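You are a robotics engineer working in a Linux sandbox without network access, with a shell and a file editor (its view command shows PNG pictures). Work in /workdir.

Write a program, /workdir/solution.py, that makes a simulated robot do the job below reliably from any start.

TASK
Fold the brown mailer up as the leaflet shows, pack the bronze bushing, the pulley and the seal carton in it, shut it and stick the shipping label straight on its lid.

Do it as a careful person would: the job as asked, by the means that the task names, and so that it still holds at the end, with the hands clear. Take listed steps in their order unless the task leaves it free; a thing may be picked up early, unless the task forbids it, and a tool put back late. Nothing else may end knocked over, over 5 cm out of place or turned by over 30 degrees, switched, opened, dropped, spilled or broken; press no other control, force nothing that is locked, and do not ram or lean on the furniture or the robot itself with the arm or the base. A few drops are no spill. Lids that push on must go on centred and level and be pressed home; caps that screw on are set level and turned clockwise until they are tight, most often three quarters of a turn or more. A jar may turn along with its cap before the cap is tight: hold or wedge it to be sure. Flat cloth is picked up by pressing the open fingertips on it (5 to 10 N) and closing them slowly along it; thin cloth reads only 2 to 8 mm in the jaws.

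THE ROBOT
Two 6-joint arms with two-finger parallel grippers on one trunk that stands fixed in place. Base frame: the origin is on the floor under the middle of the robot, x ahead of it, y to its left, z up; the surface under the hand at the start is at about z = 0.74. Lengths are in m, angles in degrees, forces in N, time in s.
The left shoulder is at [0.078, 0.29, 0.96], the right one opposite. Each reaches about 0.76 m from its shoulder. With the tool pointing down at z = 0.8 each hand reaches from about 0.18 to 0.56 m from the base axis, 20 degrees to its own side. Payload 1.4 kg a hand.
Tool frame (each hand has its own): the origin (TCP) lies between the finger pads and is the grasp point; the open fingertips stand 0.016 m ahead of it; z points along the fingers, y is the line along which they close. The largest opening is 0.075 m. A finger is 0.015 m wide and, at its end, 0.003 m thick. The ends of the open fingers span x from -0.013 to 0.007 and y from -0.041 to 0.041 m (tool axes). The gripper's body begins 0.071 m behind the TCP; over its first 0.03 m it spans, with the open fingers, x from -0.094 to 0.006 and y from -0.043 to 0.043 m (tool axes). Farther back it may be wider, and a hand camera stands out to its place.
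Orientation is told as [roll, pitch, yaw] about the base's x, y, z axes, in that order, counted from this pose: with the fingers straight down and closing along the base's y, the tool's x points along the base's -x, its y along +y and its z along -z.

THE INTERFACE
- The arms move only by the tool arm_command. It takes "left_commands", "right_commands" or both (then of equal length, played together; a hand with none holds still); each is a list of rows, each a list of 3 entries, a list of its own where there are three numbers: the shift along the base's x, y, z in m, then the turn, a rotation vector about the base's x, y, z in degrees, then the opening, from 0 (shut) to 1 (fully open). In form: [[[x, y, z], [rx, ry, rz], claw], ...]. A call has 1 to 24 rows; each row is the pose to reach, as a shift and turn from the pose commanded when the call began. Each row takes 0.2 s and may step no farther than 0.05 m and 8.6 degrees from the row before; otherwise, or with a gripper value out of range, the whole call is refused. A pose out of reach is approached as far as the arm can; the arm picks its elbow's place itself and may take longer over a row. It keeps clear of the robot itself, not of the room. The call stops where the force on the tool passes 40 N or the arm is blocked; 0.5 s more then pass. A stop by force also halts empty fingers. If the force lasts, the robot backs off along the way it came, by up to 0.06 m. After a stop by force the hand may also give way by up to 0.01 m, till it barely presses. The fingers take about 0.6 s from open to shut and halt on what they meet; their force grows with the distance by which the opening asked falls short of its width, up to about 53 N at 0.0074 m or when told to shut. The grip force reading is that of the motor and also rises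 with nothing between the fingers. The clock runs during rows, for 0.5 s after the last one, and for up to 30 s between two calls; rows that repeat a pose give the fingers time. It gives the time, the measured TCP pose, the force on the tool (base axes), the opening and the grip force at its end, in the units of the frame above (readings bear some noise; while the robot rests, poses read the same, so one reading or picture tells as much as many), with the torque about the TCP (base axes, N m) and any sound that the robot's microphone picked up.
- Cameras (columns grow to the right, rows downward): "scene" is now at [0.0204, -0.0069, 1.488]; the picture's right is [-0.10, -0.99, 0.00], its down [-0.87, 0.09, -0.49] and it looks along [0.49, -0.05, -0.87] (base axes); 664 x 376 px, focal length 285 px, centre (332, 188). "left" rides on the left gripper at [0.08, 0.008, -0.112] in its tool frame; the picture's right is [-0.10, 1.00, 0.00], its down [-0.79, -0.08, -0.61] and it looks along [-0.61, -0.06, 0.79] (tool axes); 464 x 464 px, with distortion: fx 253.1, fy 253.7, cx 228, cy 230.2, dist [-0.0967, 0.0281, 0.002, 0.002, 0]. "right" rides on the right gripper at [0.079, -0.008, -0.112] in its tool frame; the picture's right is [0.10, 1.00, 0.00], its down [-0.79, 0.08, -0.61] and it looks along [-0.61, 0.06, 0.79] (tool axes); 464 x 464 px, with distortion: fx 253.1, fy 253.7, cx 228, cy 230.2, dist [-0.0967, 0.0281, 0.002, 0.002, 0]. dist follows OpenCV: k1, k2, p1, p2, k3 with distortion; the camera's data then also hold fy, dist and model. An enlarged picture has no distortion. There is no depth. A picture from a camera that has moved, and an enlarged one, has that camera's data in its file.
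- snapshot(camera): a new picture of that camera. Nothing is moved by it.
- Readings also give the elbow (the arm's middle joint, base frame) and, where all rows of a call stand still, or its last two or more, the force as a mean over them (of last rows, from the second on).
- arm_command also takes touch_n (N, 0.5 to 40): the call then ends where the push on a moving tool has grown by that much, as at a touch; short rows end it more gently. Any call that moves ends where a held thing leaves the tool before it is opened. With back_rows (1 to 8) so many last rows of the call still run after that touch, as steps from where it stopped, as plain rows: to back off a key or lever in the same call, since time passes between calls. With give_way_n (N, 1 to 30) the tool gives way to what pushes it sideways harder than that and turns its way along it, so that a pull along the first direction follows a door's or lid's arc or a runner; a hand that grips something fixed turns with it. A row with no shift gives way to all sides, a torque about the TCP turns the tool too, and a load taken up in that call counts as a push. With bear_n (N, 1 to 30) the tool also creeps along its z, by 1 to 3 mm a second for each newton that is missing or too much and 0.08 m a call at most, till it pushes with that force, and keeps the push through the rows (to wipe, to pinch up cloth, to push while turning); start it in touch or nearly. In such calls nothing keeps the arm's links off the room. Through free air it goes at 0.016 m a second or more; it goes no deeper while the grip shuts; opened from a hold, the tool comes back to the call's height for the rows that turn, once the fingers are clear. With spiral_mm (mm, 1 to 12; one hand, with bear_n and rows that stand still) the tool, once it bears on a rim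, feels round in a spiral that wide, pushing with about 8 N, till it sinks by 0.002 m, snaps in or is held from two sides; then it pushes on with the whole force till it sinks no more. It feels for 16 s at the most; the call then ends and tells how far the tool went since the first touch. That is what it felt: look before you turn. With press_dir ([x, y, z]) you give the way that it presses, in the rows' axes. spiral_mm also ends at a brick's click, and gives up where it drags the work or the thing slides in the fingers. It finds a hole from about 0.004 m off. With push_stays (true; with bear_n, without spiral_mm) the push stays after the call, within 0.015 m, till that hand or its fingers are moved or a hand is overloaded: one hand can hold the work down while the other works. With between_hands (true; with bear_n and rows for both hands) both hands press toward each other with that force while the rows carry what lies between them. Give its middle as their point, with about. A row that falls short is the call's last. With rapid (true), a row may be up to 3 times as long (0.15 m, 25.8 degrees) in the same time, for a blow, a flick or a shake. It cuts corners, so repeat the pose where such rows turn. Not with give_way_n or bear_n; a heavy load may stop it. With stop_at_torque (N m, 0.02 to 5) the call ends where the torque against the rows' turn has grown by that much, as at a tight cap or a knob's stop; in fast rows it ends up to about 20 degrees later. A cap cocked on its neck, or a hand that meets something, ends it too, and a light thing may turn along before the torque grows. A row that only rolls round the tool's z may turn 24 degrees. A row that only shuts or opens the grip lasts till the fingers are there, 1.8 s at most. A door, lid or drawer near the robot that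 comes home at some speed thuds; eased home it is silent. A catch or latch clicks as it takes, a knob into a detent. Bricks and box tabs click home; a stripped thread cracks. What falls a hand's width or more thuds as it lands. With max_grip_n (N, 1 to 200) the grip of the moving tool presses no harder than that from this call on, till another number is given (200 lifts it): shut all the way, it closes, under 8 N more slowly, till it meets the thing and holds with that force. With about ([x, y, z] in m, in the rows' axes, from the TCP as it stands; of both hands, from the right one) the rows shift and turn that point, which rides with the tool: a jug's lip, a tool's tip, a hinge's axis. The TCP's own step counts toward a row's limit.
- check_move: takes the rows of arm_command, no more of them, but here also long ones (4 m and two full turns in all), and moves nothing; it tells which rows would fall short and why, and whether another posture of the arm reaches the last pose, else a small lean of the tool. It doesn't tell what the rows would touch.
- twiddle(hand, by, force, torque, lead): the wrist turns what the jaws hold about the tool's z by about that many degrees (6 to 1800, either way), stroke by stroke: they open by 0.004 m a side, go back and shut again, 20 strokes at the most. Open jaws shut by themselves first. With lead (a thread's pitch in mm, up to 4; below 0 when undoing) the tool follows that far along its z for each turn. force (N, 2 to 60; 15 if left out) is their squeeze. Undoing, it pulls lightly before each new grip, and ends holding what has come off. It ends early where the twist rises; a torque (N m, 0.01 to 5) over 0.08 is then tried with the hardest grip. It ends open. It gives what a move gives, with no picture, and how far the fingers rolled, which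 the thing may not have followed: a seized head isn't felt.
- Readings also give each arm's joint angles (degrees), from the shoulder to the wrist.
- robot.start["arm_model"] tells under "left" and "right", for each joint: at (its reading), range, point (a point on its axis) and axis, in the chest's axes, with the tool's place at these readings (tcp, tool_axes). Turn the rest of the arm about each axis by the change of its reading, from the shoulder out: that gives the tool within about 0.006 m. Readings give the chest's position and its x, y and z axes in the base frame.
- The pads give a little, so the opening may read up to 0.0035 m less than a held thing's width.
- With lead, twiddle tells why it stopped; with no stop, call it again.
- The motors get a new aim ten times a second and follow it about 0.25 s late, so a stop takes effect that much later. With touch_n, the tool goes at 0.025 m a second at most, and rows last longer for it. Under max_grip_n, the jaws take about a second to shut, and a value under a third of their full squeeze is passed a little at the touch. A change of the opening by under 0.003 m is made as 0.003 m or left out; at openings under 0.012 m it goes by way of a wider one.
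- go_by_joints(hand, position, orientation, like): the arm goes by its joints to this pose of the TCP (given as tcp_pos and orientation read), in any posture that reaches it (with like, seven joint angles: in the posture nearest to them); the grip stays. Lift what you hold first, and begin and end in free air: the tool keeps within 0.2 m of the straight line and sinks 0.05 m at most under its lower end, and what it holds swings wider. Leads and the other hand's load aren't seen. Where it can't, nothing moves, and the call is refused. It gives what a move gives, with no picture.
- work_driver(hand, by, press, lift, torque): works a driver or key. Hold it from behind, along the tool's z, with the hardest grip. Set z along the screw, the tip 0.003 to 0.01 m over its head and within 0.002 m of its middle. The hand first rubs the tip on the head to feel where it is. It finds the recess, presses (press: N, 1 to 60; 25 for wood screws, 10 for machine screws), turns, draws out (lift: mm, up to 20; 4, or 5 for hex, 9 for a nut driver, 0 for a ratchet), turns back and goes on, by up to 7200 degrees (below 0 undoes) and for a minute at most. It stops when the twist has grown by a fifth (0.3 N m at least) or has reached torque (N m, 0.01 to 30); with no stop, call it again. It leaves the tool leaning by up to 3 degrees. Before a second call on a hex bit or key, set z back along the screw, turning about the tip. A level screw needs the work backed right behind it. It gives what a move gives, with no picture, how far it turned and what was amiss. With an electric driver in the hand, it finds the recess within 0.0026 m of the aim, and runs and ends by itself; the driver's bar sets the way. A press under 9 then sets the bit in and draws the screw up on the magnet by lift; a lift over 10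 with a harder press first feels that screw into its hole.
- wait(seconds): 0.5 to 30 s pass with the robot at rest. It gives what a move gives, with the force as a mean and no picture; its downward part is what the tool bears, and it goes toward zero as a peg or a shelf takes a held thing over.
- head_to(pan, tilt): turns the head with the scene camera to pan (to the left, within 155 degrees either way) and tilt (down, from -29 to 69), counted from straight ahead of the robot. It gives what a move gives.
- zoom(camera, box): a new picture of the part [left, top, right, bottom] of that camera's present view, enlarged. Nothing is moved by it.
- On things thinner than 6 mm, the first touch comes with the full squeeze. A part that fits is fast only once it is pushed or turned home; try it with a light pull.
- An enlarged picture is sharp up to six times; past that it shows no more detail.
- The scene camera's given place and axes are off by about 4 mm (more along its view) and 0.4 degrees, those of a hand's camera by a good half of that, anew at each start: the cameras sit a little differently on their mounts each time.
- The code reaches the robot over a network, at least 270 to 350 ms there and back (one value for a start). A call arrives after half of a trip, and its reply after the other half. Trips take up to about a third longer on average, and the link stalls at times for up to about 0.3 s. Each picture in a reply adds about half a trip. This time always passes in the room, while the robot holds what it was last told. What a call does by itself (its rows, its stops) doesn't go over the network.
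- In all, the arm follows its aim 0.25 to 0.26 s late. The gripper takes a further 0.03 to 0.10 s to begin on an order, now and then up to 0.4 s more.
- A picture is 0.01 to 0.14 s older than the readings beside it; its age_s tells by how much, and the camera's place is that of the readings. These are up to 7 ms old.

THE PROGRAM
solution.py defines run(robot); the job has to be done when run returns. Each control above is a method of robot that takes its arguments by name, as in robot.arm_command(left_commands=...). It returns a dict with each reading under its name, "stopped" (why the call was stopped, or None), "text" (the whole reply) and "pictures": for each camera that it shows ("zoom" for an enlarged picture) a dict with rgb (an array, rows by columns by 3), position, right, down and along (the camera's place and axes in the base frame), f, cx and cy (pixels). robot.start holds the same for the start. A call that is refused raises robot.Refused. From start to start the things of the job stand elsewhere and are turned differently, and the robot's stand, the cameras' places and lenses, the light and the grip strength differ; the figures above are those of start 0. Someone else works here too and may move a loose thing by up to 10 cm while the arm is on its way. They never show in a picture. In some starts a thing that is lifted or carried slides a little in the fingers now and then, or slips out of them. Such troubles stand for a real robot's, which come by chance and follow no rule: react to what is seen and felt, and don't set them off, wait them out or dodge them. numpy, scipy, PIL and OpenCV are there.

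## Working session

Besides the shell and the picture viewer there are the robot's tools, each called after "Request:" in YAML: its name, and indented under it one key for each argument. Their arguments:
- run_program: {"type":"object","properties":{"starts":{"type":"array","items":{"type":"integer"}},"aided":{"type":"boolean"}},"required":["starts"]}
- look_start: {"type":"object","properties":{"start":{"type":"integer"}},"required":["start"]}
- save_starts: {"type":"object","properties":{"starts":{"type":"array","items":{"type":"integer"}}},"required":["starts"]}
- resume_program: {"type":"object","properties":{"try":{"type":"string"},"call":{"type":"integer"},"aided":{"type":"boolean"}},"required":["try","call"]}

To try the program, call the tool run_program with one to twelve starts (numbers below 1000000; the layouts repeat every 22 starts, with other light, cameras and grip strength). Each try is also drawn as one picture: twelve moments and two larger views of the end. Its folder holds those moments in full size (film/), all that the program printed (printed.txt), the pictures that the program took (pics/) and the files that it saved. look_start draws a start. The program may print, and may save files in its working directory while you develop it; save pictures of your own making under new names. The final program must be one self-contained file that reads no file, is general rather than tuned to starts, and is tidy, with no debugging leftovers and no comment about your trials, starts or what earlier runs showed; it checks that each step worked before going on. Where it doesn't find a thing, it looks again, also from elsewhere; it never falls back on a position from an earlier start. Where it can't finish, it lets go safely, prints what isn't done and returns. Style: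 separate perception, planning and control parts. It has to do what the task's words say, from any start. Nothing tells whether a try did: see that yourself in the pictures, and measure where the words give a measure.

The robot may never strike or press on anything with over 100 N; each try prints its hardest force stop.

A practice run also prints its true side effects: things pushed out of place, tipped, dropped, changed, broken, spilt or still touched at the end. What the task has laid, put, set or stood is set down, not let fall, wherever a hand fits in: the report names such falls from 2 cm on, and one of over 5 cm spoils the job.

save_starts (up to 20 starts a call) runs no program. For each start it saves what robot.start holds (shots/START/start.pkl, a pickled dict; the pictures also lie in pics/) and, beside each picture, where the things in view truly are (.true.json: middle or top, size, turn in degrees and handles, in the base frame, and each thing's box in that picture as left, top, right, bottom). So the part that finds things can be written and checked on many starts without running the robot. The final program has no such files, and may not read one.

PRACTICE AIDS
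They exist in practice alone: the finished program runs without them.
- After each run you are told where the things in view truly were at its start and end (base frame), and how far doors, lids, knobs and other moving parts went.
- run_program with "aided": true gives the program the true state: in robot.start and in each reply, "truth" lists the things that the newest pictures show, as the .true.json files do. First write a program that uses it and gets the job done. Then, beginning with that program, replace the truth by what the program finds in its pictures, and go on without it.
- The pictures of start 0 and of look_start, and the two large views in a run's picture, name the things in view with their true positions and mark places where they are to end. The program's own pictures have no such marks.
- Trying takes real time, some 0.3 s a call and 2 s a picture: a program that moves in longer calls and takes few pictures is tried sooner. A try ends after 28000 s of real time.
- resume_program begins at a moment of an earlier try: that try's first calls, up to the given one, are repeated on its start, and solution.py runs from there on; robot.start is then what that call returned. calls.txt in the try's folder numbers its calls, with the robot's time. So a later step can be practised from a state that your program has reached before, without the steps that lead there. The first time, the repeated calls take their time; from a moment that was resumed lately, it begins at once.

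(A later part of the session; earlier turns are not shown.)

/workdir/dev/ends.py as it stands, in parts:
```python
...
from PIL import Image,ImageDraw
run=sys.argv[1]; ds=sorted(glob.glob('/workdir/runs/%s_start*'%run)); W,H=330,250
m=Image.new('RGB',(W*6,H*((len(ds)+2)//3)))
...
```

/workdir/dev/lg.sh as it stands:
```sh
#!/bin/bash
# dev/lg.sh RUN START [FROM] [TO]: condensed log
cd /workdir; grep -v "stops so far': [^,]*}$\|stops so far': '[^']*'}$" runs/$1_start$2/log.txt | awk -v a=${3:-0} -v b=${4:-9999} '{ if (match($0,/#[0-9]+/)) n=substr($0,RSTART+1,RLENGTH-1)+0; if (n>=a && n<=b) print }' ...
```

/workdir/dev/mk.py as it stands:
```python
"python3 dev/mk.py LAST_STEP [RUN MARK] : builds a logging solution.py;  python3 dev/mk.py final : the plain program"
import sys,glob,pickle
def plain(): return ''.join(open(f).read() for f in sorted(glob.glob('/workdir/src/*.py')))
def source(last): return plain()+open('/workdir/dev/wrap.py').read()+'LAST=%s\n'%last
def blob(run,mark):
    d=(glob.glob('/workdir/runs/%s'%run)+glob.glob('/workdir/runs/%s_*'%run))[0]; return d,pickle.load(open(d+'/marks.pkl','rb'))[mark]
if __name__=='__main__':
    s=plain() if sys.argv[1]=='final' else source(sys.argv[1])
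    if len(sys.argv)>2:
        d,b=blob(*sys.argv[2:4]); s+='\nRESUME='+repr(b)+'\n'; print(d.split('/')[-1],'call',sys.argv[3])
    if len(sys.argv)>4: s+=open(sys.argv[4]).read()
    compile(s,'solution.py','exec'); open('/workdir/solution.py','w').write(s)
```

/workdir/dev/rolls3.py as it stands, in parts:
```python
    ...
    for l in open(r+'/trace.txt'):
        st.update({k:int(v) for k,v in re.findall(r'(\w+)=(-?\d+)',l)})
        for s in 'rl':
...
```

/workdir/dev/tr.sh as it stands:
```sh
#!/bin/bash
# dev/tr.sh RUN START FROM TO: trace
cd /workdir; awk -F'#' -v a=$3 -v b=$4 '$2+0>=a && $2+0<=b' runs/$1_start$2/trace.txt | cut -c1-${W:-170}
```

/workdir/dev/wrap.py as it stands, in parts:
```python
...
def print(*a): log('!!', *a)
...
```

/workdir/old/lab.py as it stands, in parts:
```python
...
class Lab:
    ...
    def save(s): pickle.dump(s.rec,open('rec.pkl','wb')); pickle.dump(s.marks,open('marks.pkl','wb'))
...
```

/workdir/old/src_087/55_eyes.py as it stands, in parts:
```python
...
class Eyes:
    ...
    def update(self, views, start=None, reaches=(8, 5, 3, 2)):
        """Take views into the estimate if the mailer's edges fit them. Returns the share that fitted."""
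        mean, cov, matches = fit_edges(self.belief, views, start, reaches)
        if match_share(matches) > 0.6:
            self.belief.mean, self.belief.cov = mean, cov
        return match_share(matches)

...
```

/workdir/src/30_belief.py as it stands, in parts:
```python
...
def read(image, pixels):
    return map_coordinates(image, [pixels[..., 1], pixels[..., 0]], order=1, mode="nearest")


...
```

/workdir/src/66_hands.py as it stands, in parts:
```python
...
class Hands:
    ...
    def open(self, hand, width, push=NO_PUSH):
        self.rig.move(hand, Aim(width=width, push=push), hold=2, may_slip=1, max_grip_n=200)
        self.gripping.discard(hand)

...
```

View /workdir/tmp/a.png

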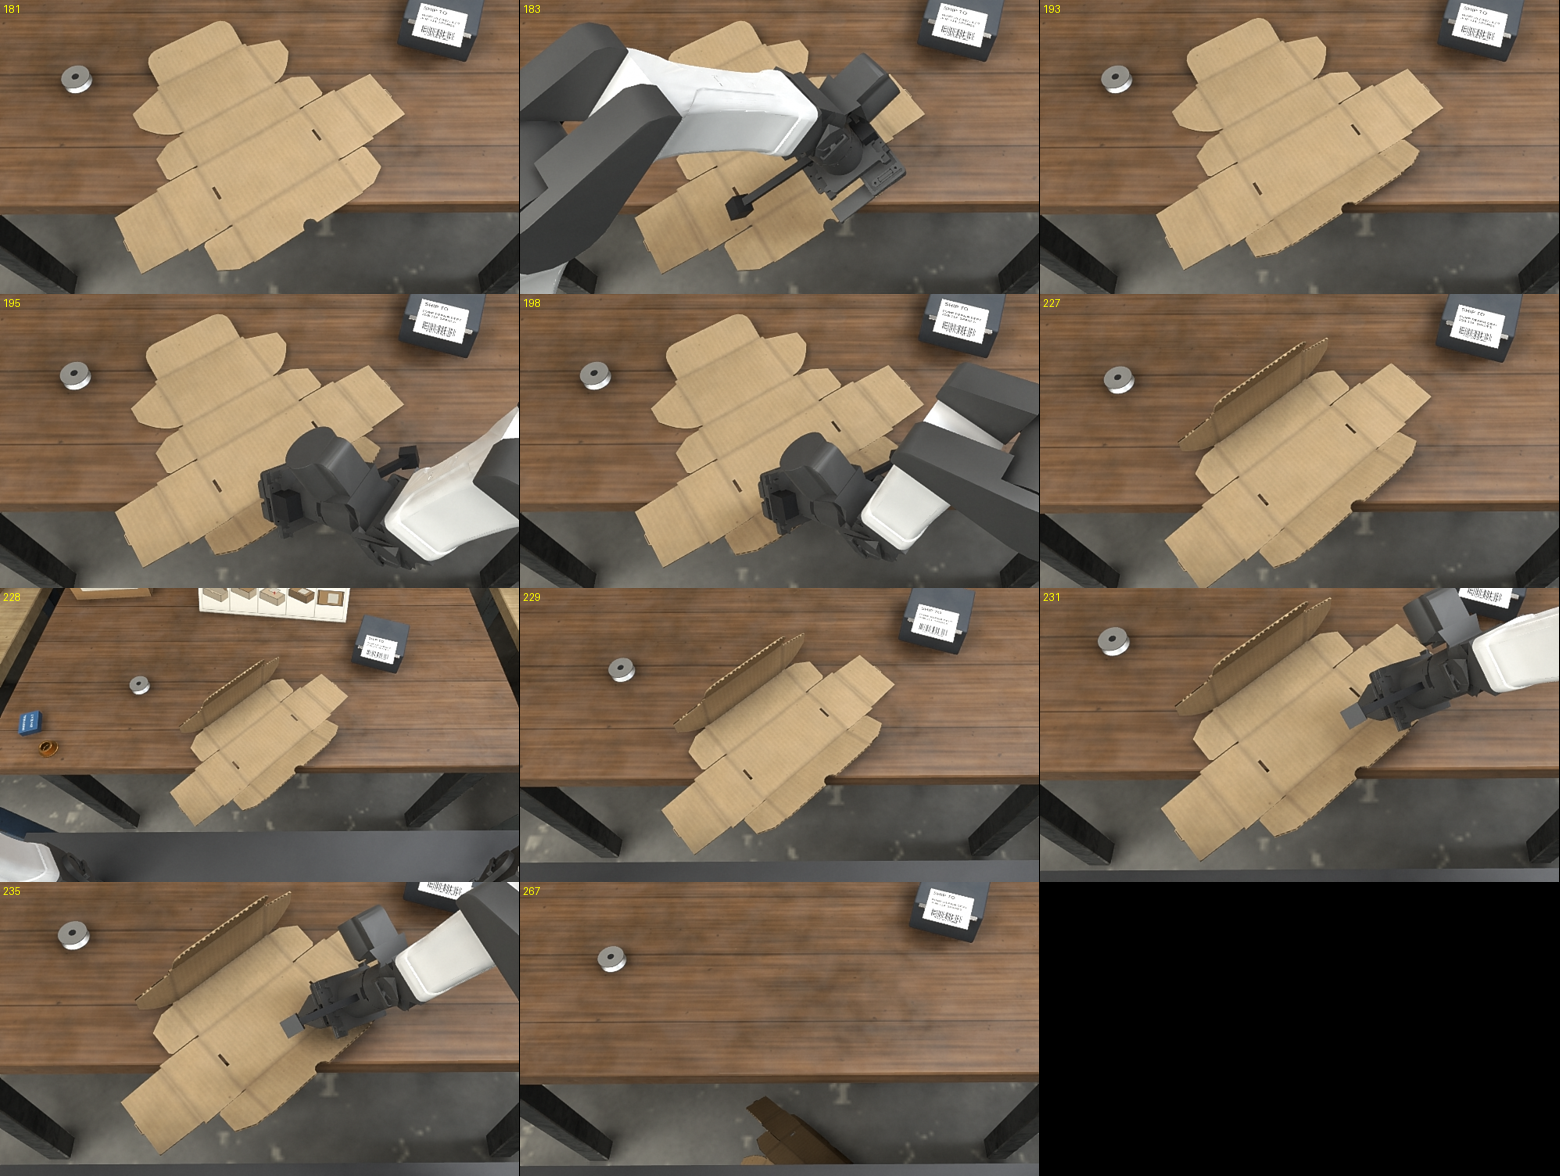

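```bash
cd /workdir && awk '$1>=166 && $1<=228{printf "%s %s %s;",$1,$2,substr($4,1,3)}' runs/124_start524/calls.txt; python3 - <<'E'
from PIL import Image
import glob
fs=sorted(glob.glob('/workdir/runs/124_start524/film/*.png'))[9:11]+['/workdir/runs/124_start518/pics/%d_zoom.png'%i for i in (589,618,619,620)]
m=Image.new('RGB',(664*2,376*3))
for k,f in enumerate(fs):
    im=Image.open(f).convert('RGB'); im.thumbnail((664,376)); m.paste(im,(k%2*664,k//2*376))
m.save('/workdir/tmp/a.png')
E
```

```text
166 395.7 zoo;167 400.0 arm;168 401.2 arm;169 403.2 arm;170 404.7 arm;171 405.9 arm;172 407.4 arm;173 409.5 arm;174 415.2 arm;175 417.0 arm;176 419.3 arm;177 421.1 arm;178 423.0 arm;179 424.5 arm;180 426.2 arm;181 428.0 arm;182 429.7 arm;183 431.2 arm;184 433.3 arm;185 435.5 arm;186 440.2 arm;187 441.7 wai;188 442.8 go_;189 448.1 arm;190 449.6 wai;191 450.7 go_;192 451.1 zoo;193 454.6 zoo;194 457.8 zoo;195 467.2 arm;196 467.6 zoo;197 469.9 arm;198 472.6 arm;199 473.0 zoo;200 477.9 arm;201 480.2 arm;202 482.4 arm;203 483.7 arm;204 485.0 arm;205 486.4 arm;206 488.5 arm;207 490.7 arm;208 493.1 arm;209 495.5 arm;210 498.9 arm;211 500.8 arm;212 502.9 arm;213 504.4 arm;214 507.3 wai;215 508.6 arm;216 511.4 wai;217 512.5 arm;218 513.6 arm;219 514.7 arm;220 517.4 arm;221 520.4 arm;222 526.8 arm;223 529.3 arm;224 530.7 wai;225 531.8 go_;226 537.2 arm;227 538.6 wai;228 539.6 go_;
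```

View /workdir/tmp/a.png

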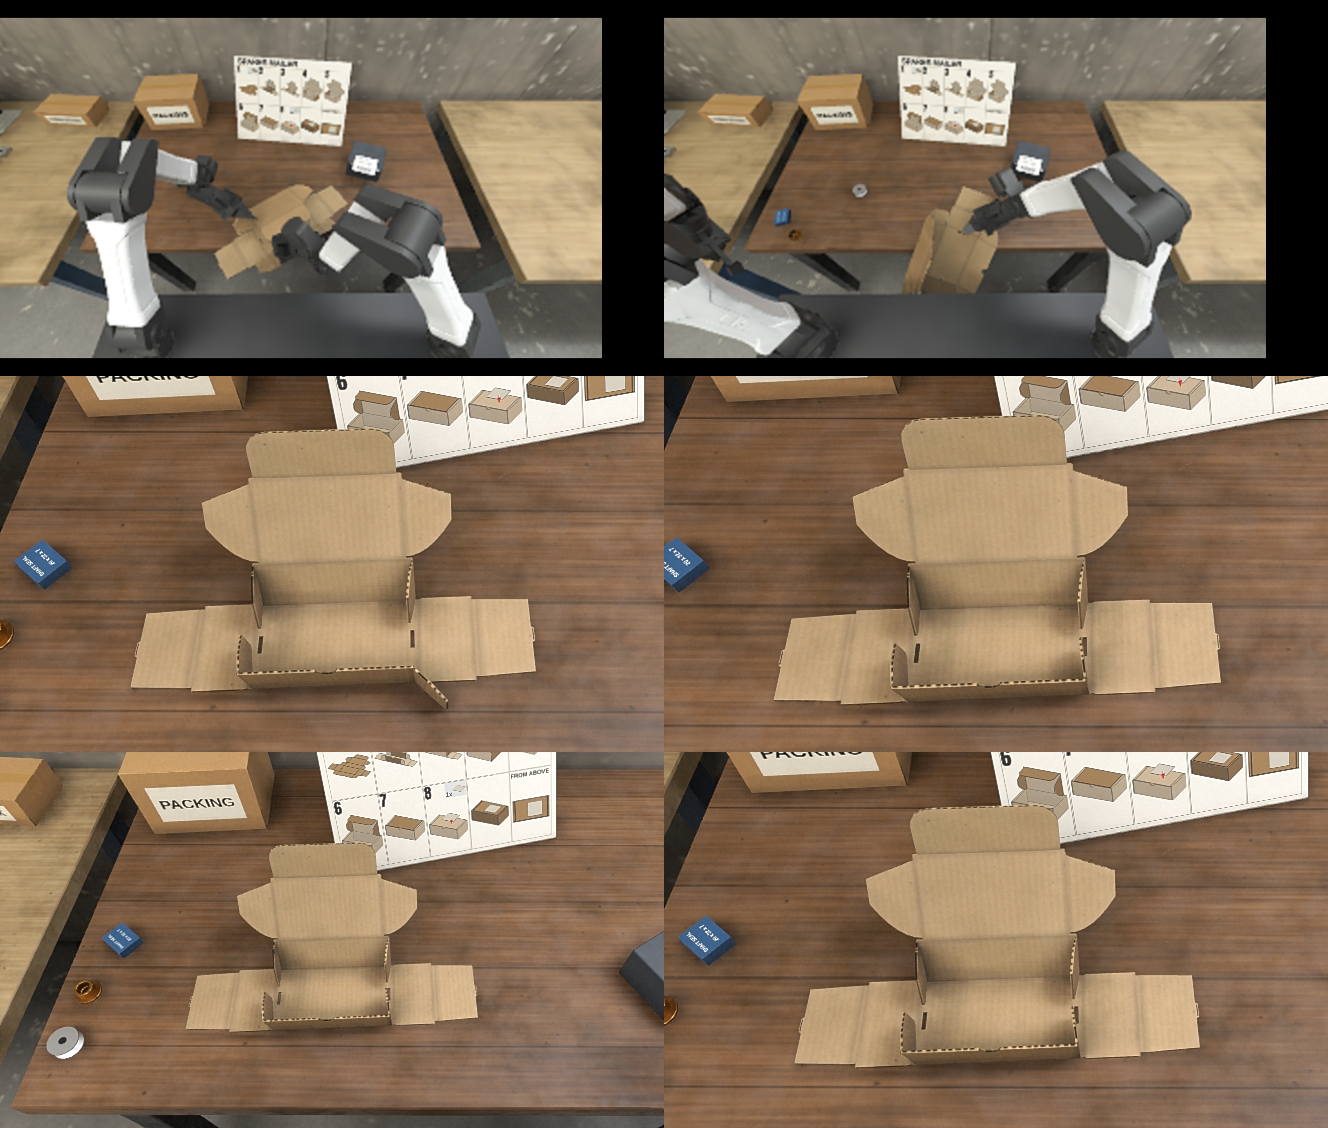

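```bash
cd /workdir && python3 dev/mk.py 3 && grep -n "def misfit" -B2 -A22 src/37_shape.py; grep -n "class ShapeSearch" -A42 src/37_shape.py
```

```text
121-        return max(options, key=lambda option: option[0])[1]
122-
123:    def misfit(self, state):
124-        """The area (square mm) of the larger patches in which a state and the picture disagree."""
125-        mask = silhouette(self.belief.mailer(state), self.camera)
126-        card = cv2.GaussianBlur(self.evidence, (0, 0), 1.5)
127-        count, pieces = cv2.connectedComponents((card > 0.4).astype(np.uint8))
128-        shares = np.bincount(pieces[mask > 0], minlength=count) / np.maximum(np.bincount(pieces.ravel()), 1)
129-        wrong = np.where(mask > 0, card < -0.4, (pieces > 0) & (shares[pieces] > 0.2))
130-        side = int(5 / np.sqrt(self.pixel_area)) + 1
131-        return cv2.morphologyEx(wrong.astype(np.uint8), cv2.MORPH_OPEN, np.ones((side, side))).sum() * self.pixel_area
132-
133-    def candidates(self, earlier):
134-        """States near the expected one and near an earlier one, or else wherever the mailer has gone; the best first."""
135-        options = [self.climb(self.expected), self.climb(earlier)]
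136-        if self.misfit(max(options, key=lambda option: option[0])[1]) > 400:
137-            options += [self.climb(self.relocated(start), (12, 5, 30, 12, 5, 2)) for start in (self.expected, earlier)]
138-        return [state for _, state in sorted(options, key=lambda option: -option[0])]
139-
140-
141-def tuck_behind_wall(lid):
142-    """The angle of a tuck flap that leans on the inside of the front wall."""
143-    return np.interp(lid, [58, 70, 80, 90], [109, 104, 98, 90])
144-
145-
--
156-        return eye_y + (y - eye_y) * (eye_z - 64) / (eye_z - z)
157-
158:    def misfit(angles):
159-        """Steps that are missing at the crease and at the flap's end, and steps that show on plain card."""
160-        shape = mailer.folded(angles)
161-        crease, end = (row_of_point(shape.on_panel("tuck flap", -37, y, -1.4)) for y in (214.2, 271.8))
162-        end = max(end, rim) if angles["lid"] > 58 else end
163-        lines = [crease, end] if end < rim else [crease, end, rim, rim + 5]
164-        plain = ((rows > end) | (rows < rim)) & (np.abs(rows[:, None] - lines).min(1) > 3.5)
165-        at_crease, at_end = np.interp([crease, end], rows, steps, left=0.3, right=0.1)
166-        missing = 0.06 / max(at_crease, 0.02) if crease > rim + 5 else 0.9 + abs(crease - rim) / 50
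167-        unusual = ((angles["tuck flap"] - 68) / 25) ** 2 * (angles["lid"] <= 58)
168-        return missing + unusual + 0.4 / max(at_end, 0.02) + 5 * np.clip(steps[plain] - 0.04, 0, 0.2).sum()
169-
170-    options = [{"lid": lid, "tuck flap": tuck} for lid in np.arange(20, 58.1) for tuck in range(50, 91, 2)]
171-    return min(options + [{"lid": lid, "tuck flap": tuck_behind_wall(lid)} for lid in np.arange(59, 93.1)], key=misfit)
60:class ShapeSearch:
61-    """Seeks the mailer's place and folds by its silhouette."""
62-
63-    def __init__(self, belief, view):
64-        self.belief, self.view, self.camera = belief, view, belief.camera(view)[0]
65-        self.evidence = card_evidence(view, belief.colours[view.name])
66-        self.pixel_area = (self.camera.scale_at(belief.mean[:3]) * MM) ** -2
67-        self.expected, self.spread = belief.mean[:ANGLES.stop], belief.spread()[:ANGLES.stop]
68-        self.moves = [move for move in SHAPE_MOVES if (self.spread[ANGLES][move[ANGLES] != 0] > 4.5 * DEG).all()]
69-        ears = np.r_[np.zeros(ANGLES.start, bool), [crease.endswith("ear") for crease in CREASES]]
70-        self.ear_moves, self.most_surprise = [move for move in self.moves if move[ears].any()], np.where(ears, 100, np.inf)
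71-
72-    def score(self, state):
73-        """The area of card that a state explains (square mm), less costs for what is unlikely."""
74-        mailer = self.belief.mailer(state)
75-        explained = cv2.sumElems(self.evidence * silhouette(mailer, self.camera))[0] * self.pixel_area
76-        sunk = np.maximum(TABLE_Z - corners_of(mailer)[:, 2], 0).max() / MM
77-        surprise = np.minimum(60 * np.log1p(((state - self.expected) / self.spread) ** 2), self.most_surprise)
78-        return explained - surprise.sum() - 20 * sunk
79-
80-    def climb(self, state, sizes=(30, 12, 5, 2)):
81-        best = self.score(state)
82-        for size in sizes:
83-            for _ in range(3):
84-                before = best
85-                for move in self.moves:
86-                    for step in (size * move, -size * move):
87-                        while (score := self.score(state + step)) > best:
88-                            state, best = state + step, score
89-                if best < before + 20:
90-                    break
91-        return best, state
92-
93-    def fine_score(self, state):
94-        return self.score(state) + 18 * flutes_seen(self.belief.mailer(state), self.view, self.camera)
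95-
96-    def polished(self, state):
97-        """The state with each doubtful crease where its cut edge shows best."""
98-        for move in [move for move in self.moves if move[ANGLES].any()] * 2:
99-            options = [state + size * move for size in np.arange(-27, 28, 1.5)]
100-            state = max(options, key=self.fine_score)
101-        return state
102-
```

Request:
run_program:
  starts: [518,524]
  aided: true

```text
start 518: the program ran to its end; ended at 1093 s after 443 calls; force stops 0; side effects: none; picture: runs/125_start518/film.png
truly, at the start (base frame, m): brown mailer middle [0.36, -0.035, 0.741], turned 145.0 degrees; bronze bushing middle [0.378, 0.181, 0.749], turned 32.0 degrees; brown mailer inside top [0.357, -0.039, 0.743], turned 145.0 degrees; pulley middle [0.43, 0.25, 0.748], turned -78.0 degrees; seal carton middle [0.493, 0.11, 0.748], turned 172.0 degrees; shipping label middle [0.379, -0.43, 0.815], turned -58.0 degrees; brown mailer back wall middle [0.312, -0.103, 0.741], turned to -0.0 degrees (shut 90.0, open 0.0); brown mailer lid middle [0.265, -0.17, 0.741], turned to -0.0 degrees (shut 90.0, open 0.0); brown mailer left back ear middle [0.405, -0.167, 0.741], turned to 0.0 degrees (shut 90.0, open 0.0); brown mailer right back ear middle [0.221, -0.037, 0.741], turned to 0.0 degrees (shut 90.0, open 0.0); brown mailer left lid wing middle [0.351, -0.23, 0.741], turned to 0.0 degrees (shut 90.0, open 0.0); brown mailer right lid wing middle [0.179, -0.109, 0.741], turned to 0.0 degrees (shut 90.0, open 0.0); brown mailer left outer wall middle [0.462, -0.107, 0.741], turned to -0.0 degrees (shut 90.0, open 0.0); brown mailer right outer wall middle [0.257, 0.036, 0.741], turned to -0.0 degrees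 (shut 90.0, open 0.0); brown mailer tuck flap middle [0.221, -0.234, 0.741], turned to -0.0 degrees (shut 90.0, open 0.0); brown mailer front wall middle [0.407, 0.032, 0.741], turned to 0.0 degrees (shut 90.0, open 0.0)
truly, at the end (base frame, m): brown mailer middle [0.397, 0.137, 0.741], turned -88.0 degrees; bronze bushing middle [0.398, 0.534, 0.749], turned 79.0 degrees; brown mailer inside top [0.401, 0.137, 0.743], turned -88.0 degrees; pulley middle [0.311, 0.529, 0.748], turned -26.0 degrees; seal carton middle [0.473, 0.517, 0.748], turned 54.0 degrees; shipping label middle [0.379, -0.43, 0.815], turned -58.0 degrees; label feeder middle [0.42, -0.404, 0.777], turned -58.0 degrees; brown mailer left inner wall middle [0.392, 0.331, 0.742], turned to 0.1 degrees (shut 90.0, open 0.0); brown mailer left wall top middle [0.393, 0.297, 0.742], turned to 0.3 degrees (shut 90.0, open 0.0); brown mailer left front ear middle [0.361, 0.223, 0.775], turned to 97.2 degrees (shut 90.0, open 0.0); brown mailer left outer wall middle [0.394, 0.262, 0.742], turned to 0.0 degrees (shut 90.0, open 0.0); brown mailer left lid wing middle [0.482, 0.245, 0.847], turned to -0.0 degrees (shut 90.0, open 0.0); brown mailer left back ear middle [0.43, 0.225, 0.775], turned to 96.6 degrees (shut 90.0, open 0.0); brown mailer front wall middle [0.341, 0.136, 0.772], turned to 80.9 degrees (shut 90.0, open 0.0); brown mailer lid middle [0.485, 0.14, 0.847], turned to -19.5 degrees (shut 90.0, open 0.0); brown mailer tuck flap middle [0.514, 0.14, 0.917], turned to 21.2 degrees (shut 90.0, open 0.0)
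truly, parts that move: brown mailer back wall turns from 90 (shut) to 0 (open) degrees: -0 at the start, -0 to 158.1 on the way, 79.6 at the end; brown mailer lid turns from 90 (shut) to 0 (open) degrees: -0 at the start, -40.7 to 19.7 on the way, -19.5 at the end; brown mailer left back ear turns from 90 (shut) to 0 (open) degrees: 0 at the start, -68.5 to 172 on the way, 96.6 at the end; brown mailer right back ear turns from 90 (shut) to 0 (open) degrees: 0 at the start, -68.5 to 1.4 on the way, -37 at the end; brown mailer left lid wing turns from 90 (shut) to 0 (open) degrees: 0 at the start, 0 to 0.4 on the way, -0 at the end; brown mailer right lid wing turns from 90 (shut) to 0 (open) degrees: 0 at the start, 0 to 0.2 on the way, 0.1 at the end; brown mailer left outer wall turns from 90 (shut) to 0 (open) degrees: -0 at the start, -0 to 2.5 on the way, 0 at the end; brown mailer right outer wall turns from 90 (shut) to 0 (open) degrees: -0 at the start, -0 to 0.6 on the way, 0 at the end

start 524: the program ran to its end; ended at 859 s after 337 calls; force stops 3, the hardest at 58 N; side effects: none; picture: runs/125_start524/film.png
truly, at the start (base frame, m): brown mailer middle [0.447, 0.017, 0.741], turned -79.0 degrees; bronze bushing middle [0.427, 0.408, 0.749], turned 124.0 degrees; brown mailer inside top [0.451, 0.018, 0.743], turned -79.0 degrees; pulley middle [0.53, 0.365, 0.748], turned 5.0 degrees; seal carton middle [0.561, 0.281, 0.748], turned -6.0 degrees; shipping label middle [0.589, -0.223, 0.815], turned -109.0 degrees; brown mailer right inner wall middle [0.485, -0.173, 0.741], turned to -0.0 degrees (shut 90.0, open 0.0); brown mailer right front ear middle [0.389, -0.109, 0.741], turned to -0.0 degrees (shut 90.0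, open 0.0); brown mailer right wall top middle [0.478, -0.14, 0.741], turned to -0.0 degrees (shut 90.0, open 0.0); brown mailer right outer wall middle [0.471, -0.106, 0.741], turned to -0.0 degrees (shut 90.0, open 0.0); label feeder middle [0.634, -0.239, 0.777], turned -109.0 degrees
truly, at the end (base frame, m): brown mailer middle [0.396, 0.071, 0.741], turned -61.0 degrees; bronze bushing middle [0.364, 0.531, 0.749], turned 142.0 degrees; brown mailer inside top [0.399, 0.073, 0.743], turned -61.0 degrees; pulley middle [0.53, 0.365, 0.748], turned 5.0 degrees; seal carton middle [0.426, 0.592, 0.748], turned 18.0 degrees; shipping label middle [0.589, -0.223, 0.815], turned -109.0 degrees; brown mailer left inner wall middle [0.302, 0.241, 0.742], turned to 0.0 degrees (shut 90.0, open 0.0); brown mailer left wall top middle [0.318, 0.211, 0.742], turned to -0.0 degrees (shut 90.0, open 0.0); brown mailer left lid wing middle [0.463, 0.228, 0.793], turned to -13.6 degrees (shut 90.0, open 0.0); brown mailer left back ear middle [0.413, 0.209, 0.744], turned to 0.4 degrees (shut 90.0, open 0.0); brown mailer left outer wall middle [0.335, 0.18, 0.742], turned to 0.0 degrees (shut 90.0, open 0.0); brown mailer left front ear middle [0.273, 0.131, 0.754], turned to 0.0 degrees (shut 90.0, open 0.0)
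truly, parts that move: brown mailer right inner wall turns from 90 (shut) to 0 (open) degrees: -0 at the start, -0 to 0.1 on the way, 0 at the end; brown mailer right front ear turns from 90 (shut) to 0 (open) degrees: -0 at the start, -0 to -0 on the way, -0 at the end; brown mailer right wall top turns from 90 (shut) to 0 (open) degrees: -0 at the start, -0 to 0.2 on the way, 0.1 at the end; brown mailer right outer wall turns from 90 (shut) to 0 (open) degrees: -0 at the start, -0 to 0.2 on the way, 0 at the end; brown mailer left inner wall turns from 90 (shut) to 0 (open) degrees: -0 at the start, -0 to -0 on the way, 0 at the end; brown mailer left wall top turns from 90 (shut) to 0 (open) degrees: -0 at the start, -0 to -0 on the way, -0 at the end; brown mailer left front ear turns from 90 (shut) to 0 (open) degrees: -0 at the start, -0 to -0 on the way, 0 at the end; brown mailer left outer wall turns from 90 (shut) to 0 (open) degrees: -0 at the start, -0 to 0.1 on the way, 0 at the end
```

```bash
cd /workdir && cp old/final_124.py solution.py; sed -n '/> the back wall/,$p' runs/125_start524/log.txt | cut -c1-200 | head -50; echo; tail -14 runs/125_start518/log.txt | cut -c1-200
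```

```text
#176 > the back wall
  #179 glance p45 1s (389,66,-59) d(0,0,-0)  
  #182 glance p46 1s (389,66,-59) d(-0,0,-0)  
  #199 EXTRA {'stopped': 'stopped (left hand): the force on the tool passed its limit at 48 N (the readings are from after the stop); the commanded pose is now the measured one', 'stopped (left hand)'
#209 EXTRA {'left hand out of reach, approached as far as the arm can': 'row 6 (row 6: joint 4 at its end (1 is at the shoulder); short by 0.019 m and 3.0 degrees)'}
!! Trouble with the back wall: left hand out of reach, approached as far as the arm can: row 6 (row 6: joint 4 at its end (1 is at the shoulder); short by 0.019 m and 3.0 degrees)
#214 EXTRA {'right hand out of reach, approached as far as the arm can': 'row 23 (row 23: joint 4 at its end (1 is at the shoulder); short by 0.004 m and 1.0 degrees)'}
#220 look p49 14s (395,72,-61) d(0,-0,-0) bw=12 lW=-13 l=79 rW=-11 tf=17 ERR bw+38 lbe-7 lW+13 l-143 rbe+41 rW+11 tf-38
#220 > the back wall
  cost left 40 stroke<held_stroke
  #223 glance p50 1s (395,72,-61) d(0,-0,-0)  
  #226 glance p51 1s (395,72,-61) d(0,-0,-0)  
  cost left 40 stroke<held_stroke
#251 look p54 14s (395,72,-61) d(1,-0,-0) l=72 ERR bw+43 lW+13 l-131 rbe+35 rW+11 tf-32
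#251 > the back wall
  cost left 34 stroke<held_stroke
  cost right 33 hold<held_stroke
  #253 glance p55 1s (395,72,-61) d(1,-0,-0)  
  #256 glance p56 1s (395,72,-61) d(1,-0,-0)  
  cost left 34 stroke<held_stroke
#278 look p59 13s (396,72,-61) d(0,0,-0) bw=7 l=67 ERR bw+48 lW+13 l-123 rbe+34 rW+11 tf-28
#278 > the back wall
  cost left 32 stroke<held_stroke
  #281 glance p60 1s (396,72,-61) d(0,-0,-0)  
  #284 glance p61 1s (396,72,-61) d(0,0,-0)  
  cost left 32 stroke<held_stroke
  #295 EXTRA {'stopped': 'stopped in row 4 (left hand): the force on the tool passed its limit at 58 N (the readings are from after the stop); the commanded pose is now the measured one'}
!! Trouble with the back wall: stopped in row 4 (left hand): the force on the tool passed its limit at 58 N (the readings are from after the stop); the commanded pose is now the measured one
#308 look p64 13s (395,71,-61) d(1,-0,-0)  ERR bw+51 lW+14 l-124 rbe+35 rW+11 tf-26
#308 > the back wall
  cost left 33 stroke<held_stroke
  #311 glance p65 1s (395,71,-61) d(1,-0,-0)  
  #314 glance p66 1s (395,71,-61) d(1,-0,-0)  
  cost left 33 stroke<held_stroke
#337 look p69 13s (396,71,-61) d(0,0,0)  ERR bw+50 lW+14 l-123 rbe+36 rW+11 tf-25
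FAILED the back wall did not come right
calls 337 real 937 s

    #359 glance p81 1s (399,136,-90) d(0,0,0)  
  #376 look p84 17s (397,136,-89) d(0,0,0) fw=81 ERR tf-32
  #379 glance p85 1s (397,136,-89) d(0,0,0)  
  #382 glance p86 1s (397,136,-89) d(0,0,0)  
#399 look p89 17s (397,136,-89) d(0,0,0) fw=92 lfe=1 ERR tf-36
#399 > the left front ear
  #399 > easing the front wall
    #401 glance p90 1s (397,136,-89) d(0,0,0)  
    #404 glance p91 1s (398,137,-89) d(-1,-0,0)  
  #420 look p94 17s (397,137,-89) d(0,0,0) fw=81 ERR tf-35
  #422 glance p95 1s (397,137,-89) d(0,0,0)  
  #425 glance p96 1s (397,137,-89) d(0,0,0)  
FAILED the mailer does not look as it should
calls 443 real 1248 s
```

```bash
cd /workdir && grep -n "def back_wall_touches" -A22 src/64_folds.py; grep -n "def touch_on" -A12 src/64_folds.py; sed -n 1,32p src/37_shape.py; grep -n "def card_evidence" -B1 -A22 src/*.py | cut -d- -f2- ; grep -n "def colours_round_blank" -A16 src/*.py | cut -d- -f2-
```

```text
86:def back_wall_touches(mailer):
87-    """Entry, lift, swing and over-bending: the finger goes under the tuck flap and the lid to the wall."""
88-    start, lid, tuck = (mailer.angles[crease] for crease in ("back wall", "lid", "tuck flap"))
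89-    brushed = {"left lid wing": 25, "left back ear": 25}
90-
91-    def arc(angle):
92-        shape = {"back wall": max(angle, start), "lid": min(lid, 90 - angle), **(brushed if angle < 120 and start < 25 else {})}
93-        return touch_on(mailer, "back wall", (-72, 106), {"back wall": angle}, 0.025 * angle + 0.2, [shape])
94-
95-    entry, lift = coming_to(arc(min(start - 14, 50))), []
96-    if start < 25:
97-        entry = coming_to(Touch(mailer.at(-90, 262, 6), [mailer]), 0.05)[::4]
98-        lift = [Touch(mailer.at(-64, 260, 6), [mailer])] + [
99-            touch_on(mailer, "tuck flap", (-60, 252), {"back wall": a, "lid": 0.45 * a, "tuck flap": tuck + a, **brushed}, 0.3)
100-            for a in (10, 20, 30)
101-        ] + [touch_on(mailer, "lid", (-70, 165), {"back wall": 42, "lid": 12, **brushed}, 0.7)]
102-    return [entry, lift, [arc(a) for a in (55, 70, 90, 110, 130)], [arc(a) for a in (140, 150, 158)]]
103-
104-
105-def front_wall_touches(mailer):
106-    """Entry, lift, swing and over-bending of the front wall."""
107-    start, x = mailer.angles["front wall"], -55  # near the hand that holds the blank, so that it does not turn
108-
18:def touch_on(mailer, panel, spot, folds, force=0.0, shapes=None):
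19-    """A touch on a panel's outer face when the mailer has some other folds; shapes are what to keep off."""
20-    shape = mailer.folded(folds)
21-    mailers = [shape] if shapes is None else [mailer.folded(other_folds) for other_folds in shapes]
22-    return Touch(shape.on_panel(panel, *spot, -1.4), mailers, shape.face(panel), force)
23-
24-
25-def coming_to(touch, far=0.07):
26-    """Touches that bring the tool along its length to a first one."""
27-    return [touch._replace(back=far * share, force=0.0) for share in (1, 0.65, 0.35, 0.15, 0)]
28-
29-
30-class Pinch(NamedTuple):


def card_evidence(view, colours):
    """A picture that is 1 on card, lit or shaded, -1 on the table and 0 on all else."""
    gap = max(colours.yellow - colours.table_yellow, 0.06)
    yellow = np.clip((view.yellow - colours.yellow + gap / 2) / (gap / 4), -1, 1)
    bright = np.clip((view.light - colours.light + 0.25) / 0.1, 0, 1)
    warm = cv2.erode((view.warmth > colours.warmth - 0.24).astype(np.uint8), np.ones((3, 3)))
    return (warm * np.minimum(yellow + bright, 1)).astype(np.float32)


CORNER_PANEL = np.concatenate([[number] * len(panel.outline) for number, panel in enumerate(PANELS.values())])
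CORNER_POINT = np.vstack([np.c_[panel.outline, np.full(len(panel.outline), CARD / 2)] for panel in PANELS.values()])
CORNER_SPLITS = np.flatnonzero(np.diff(CORNER_PANEL)) + 1


def corners_of(mailer):
    return np.einsum("nij,nj->ni", mailer.rotations[CORNER_PANEL], CORNER_POINT) + mailer.shifts[CORNER_PANEL]


def silhouette(mailer, camera):
    mask = np.zeros((camera.height, camera.width), np.uint8)
    polygons = np.split(np.round(16 * camera.project(corners_of(mailer))).astype(np.int32), CORNER_SPLITS)
    for polygon in polygons:
        cv2.fillPoly(mask, [polygon], 1, shift=4)
    cv2.polylines(mask, polygons, True, 1, max(1, round(0.7 * CARD * camera.scale_at(mailer.origin))), shift=4)
    return mask


ACROSS_FLUTES = np.abs(EDGE_NORMAL[:, 1]) > 0.7


2-
src/37_shape.py:3:def card_evidence(view, colours):
4-    """A picture that is 1 on card, lit or shaded, -1 on the table and 0 on all else."""
5-    gap = max(colours.yellow - colours.table_yellow, 0.06)
6-    yellow = np.clip((view.yellow - colours.yellow + gap / 2) / (gap / 4), -1, 1)
7-    bright = np.clip((view.light - colours.light + 0.25) / 0.1, 0, 1)
8-    warm = cv2.erode((view.warmth > colours.warmth - 0.24).astype(np.uint8), np.ones((3, 3)))
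9-    return (warm * np.minimum(yellow + bright, 1)).astype(np.float32)
10-
11-
12-CORNER_PANEL = np.concatenate([[number] * len(panel.outline) for number, panel in enumerate(PANELS.values())])
13-CORNER_POINT = np.vstack([np.c_[panel.outline, np.full(len(panel.outline), CARD / 2)] for panel in PANELS.values()])
14-CORNER_SPLITS = np.flatnonzero(np.diff(CORNER_PANEL)) + 1
15-
16-
17-def corners_of(mailer):
18-    return np.einsum("nij,nj->ni", mailer.rotations[CORNER_PANEL], CORNER_POINT) + mailer.shifts[CORNER_PANEL]
19-
20-
21-def silhouette(mailer, camera):
22-    mask = np.zeros((camera.height, camera.width), np.uint8)
23-    polygons = np.split(np.round(16 * camera.project(corners_of(mailer))).astype(np.int32), CORNER_SPLITS)
24-    for polygon in polygons:
25-        cv2.fillPoly(mask, [polygon], 1, shift=4)
src/35_edges.py:189:def colours_round_blank(belief, view):
190-    """The colours on both sides of the rim of the flat blank, whose place is known."""
191-    mailer, camera, balls = belief.mailer(), belief.camera(view)[0], belief.robot_balls(view)
192-
193-    def medians(depths):
194-        points = np.vstack([RIM_POINT + depth * RIM_NORMAL for depth in depths]) @ mailer.axes.T + mailer.origin
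195-        pixels = camera.project(points[~hidden_by_balls(camera.position, points, balls, 0.01)])
196-        values = np.array([read(image, pixels[camera.shows(pixels)]) for image in (view.light, view.warmth, view.yellow)])
197-        return np.median(values[:, values[1] > belief.colours[view.name].warmth - 0.22], axis=1)
198-
199-    return Colours(*medians((-0.01, -0.02)), medians((0.01, 0.02, 0.04))[2])
```

```bash
cd /workdir && W=175 bash dev/tr.sh 125 524 180 217; echo; bash dev/lg.sh 120 238 | grep -m1 -A1 "> the back wall"; ls runs/125_start524/pics | grep png | sort -n | sed -n '44,54p' | tr '\n' ' '
```

```text
#180 r [-6 -23 13] lag[2 1 1] F[1 -2 4] w0  
#181 r [-5 -25 2] lag[0 3 4] F[0 -2 22] w0  
#183 l [-128 267 31] lag[0 5 7] F[-0 -6 2] w0  
#184 l [-101 262 13] lag[1 4 3] F[-0 0 1] w0  
#185 l [-90 261 5] lag[1 2 1] F[-1 -2 2] w0  
#186 l [-90 262 6] lag[1 1 1] F[-1 -1 2] w0  
#187 l [-89 263 6] lag[-0 -0 0] F[-1 -2 2] w0  
#188 l [-63 263 7] lag[-0 -2 -0] F[-2 -6 1] w0  
#190 l [-66 165 110] lag[-4 -30 -31] F[-0 9 7] w0  bw=38 l=15
#191 l [-67 104 60] lag[-5 -14 -19] F[-0 4 3] w0  bw=26 l=78
#192 l [-68 85 47] lag[-7 -16 -12] F[0 7 1] w0  bw=29 l=114
#193 l [-71 56 50] lag[-7 -10 -10] F[0 3 2] w0  l=134
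#194 l [-72 48 51] lag[-6 -19 -12] F[-1 7 3] w0  lW=-2 l=136
#195 l [-70 45 49] lag[-7 -38 -17] F[-6 12 9] w0  bw=26 lW=-6 l=138 tf=22
#196 l [-71 46 48] lag[-4 -37 -6] F[-5 12 12] w0  lW=-11 l=140 tf=19
#197 l [-71 45 43] lag[-2 -45 -9] F[-9 16 25] w0  bw=23 lW=-17 l=143 tf=14
#198 l [-71 44 39] lag[-2 -50 -12] F[-14 14 32] w0  bw=22 lW=-24 l=146 tf=7
#200 l [-66 54 47] lag[-7 -60 -19] F[0 4 5] w0 (389,65,-59) bw=20 lW=-28 l=145 tf=16
#202 l [-66 54 48] lag[-7 -59 -21] F[3 3 6] w0  lW=-26
#204 l [-66 55 49] lag[-7 -60 -21] F[3 4 8] w0  
#206 l [-16 169 111] lag[-56 -79 -69] F[-1 -4 1] w0 (389,61,-60) bw=14 lW=-13 l=88
#207 l [-87 171 112] lag[-55 -81 -61] F[-0 3 -1] w0  
#208 r [-41 76 150] lag[49 -133 -90] F[-1 3 -2] w0 (395,72,-61) bw=12 l=78 rW=-11
#209 l [-235 210 183] lag[0 0 0] F[-0 2 -0] w0  
#210 r [-69 156 268] lag[49 -136 -92] F[-2 4 -2] w0  
#211 l [-440 110 230] lag[1 1 -10] F[0 3 2] w0  
#214 r [383 -234 304] lag[0 0 0] F[-0 1 -1] w0  
#215 r [413 -407 226] lag[7 6 -6] F[3 1 1] w0  

#162 > the back wall
  cost right 24 hold<held_stroke
181_zoom.png 183_zoom.png 190_zoom.png 192_zoom.png 208_zoom.png 212_zoom.png 215_zoom.png 255_zoom.png 256_zoom.png 257_zoom.png 260_zoom.png 
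```

```bash
cd /workdir && W=150 bash dev/tr.sh 120 238 172 184; cat > dev/bw.py <<'E'
"bw.py RUN...: the first lift of the back wall in each start"
import sys,glob,re
for run in sys.argv[1:]:
  for d in sorted(glob.glob('/workdir/runs/%s_start*'%run)):
    log=open(d+'/log.txt').read(); m=re.search(r'#(\d+) > the back wall',log)
    if not m: continue
    n=int(m.group(1)); st={}; out=[]
    for l in open(d+'/trace.txt'):
        k=int(l[1:].split()[0]); st.update({a:int(b) for a,b in re.findall(r' (\w+)=(-?\d+)',l)})
        t=re.match(r'#\d+ l \[(\S+) (\S+) (\S+)\] lag\[(\S+) (\S+) (\S+)\] F\[(\S+) (\S+) (\S+)\]',l)
        if k>n and t and (out or st.get('bw',0)>15):
            out.append('(%s,%s) lag(%s,%s) bw%d l%d'%(t[2],t[3],t[5],t[6],st.get('bw',0),st.get('l',0)))
            if len(out)==3: break
    print(d.split('/')[-1].replace('_start',':').ljust(8),' | '.join(o.ljust(34) for o in out))
E
python3 dev/bw.py 119 120 123 125
```

```text
#172 l [-86 262 5] lag[-4 1 2] F[-1 3 2] w0  
#173 l [-64 260 6] lag[1 1 1] F[-3 -5 2] w0  
#175 l [-67 140 75] lag[0 -5 6] F[0 1 -0] w0  bw=36 lW=2 l=14
#176 l [-69 106 50] lag[0 -16 -8] F[-2 8 1] w0  bw=44 lW=5 l=10
#177 l [-67 75 43] lag[-2 -9 -1] F[2 7 -2] w0  bw=67 lW=1 l=5
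#178 l [-68 59 46] lag[-3 -9 4] F[3 7 -2] w0  bw=87
#179 l [-72 32 49] lag[1 -2 3] F[1 4 -1] w0  bw=116
#180 l [-71 20 42] lag[3 -2 4] F[-0 7 1] w0  bw=130 l=2
#181 l [-71 15 39] lag[6 -4 1] F[-2 9 8] w0  bw=138 lbe=-7 l=-11
#182 l [-72 10 33] lag[6 -7 -0] F[-3 12 17] w0  bw=146 lbe=-25 l=-24
#183 l [-72 6 25] lag[5 -7 1] F[-3 10 20] w0  bw=156 lbe=-59 l=-40Traceback (most recent call last):
  File "/workdir/dev/bw.py", line 9, in <module>
    k=int(l[1:].split()[0]); st.update({a:int(b) for a,b in re.findall(r' (\w+)=(-?\d+)',l)})
ValueError: invalid literal for int() with base 10: 'setting'
```

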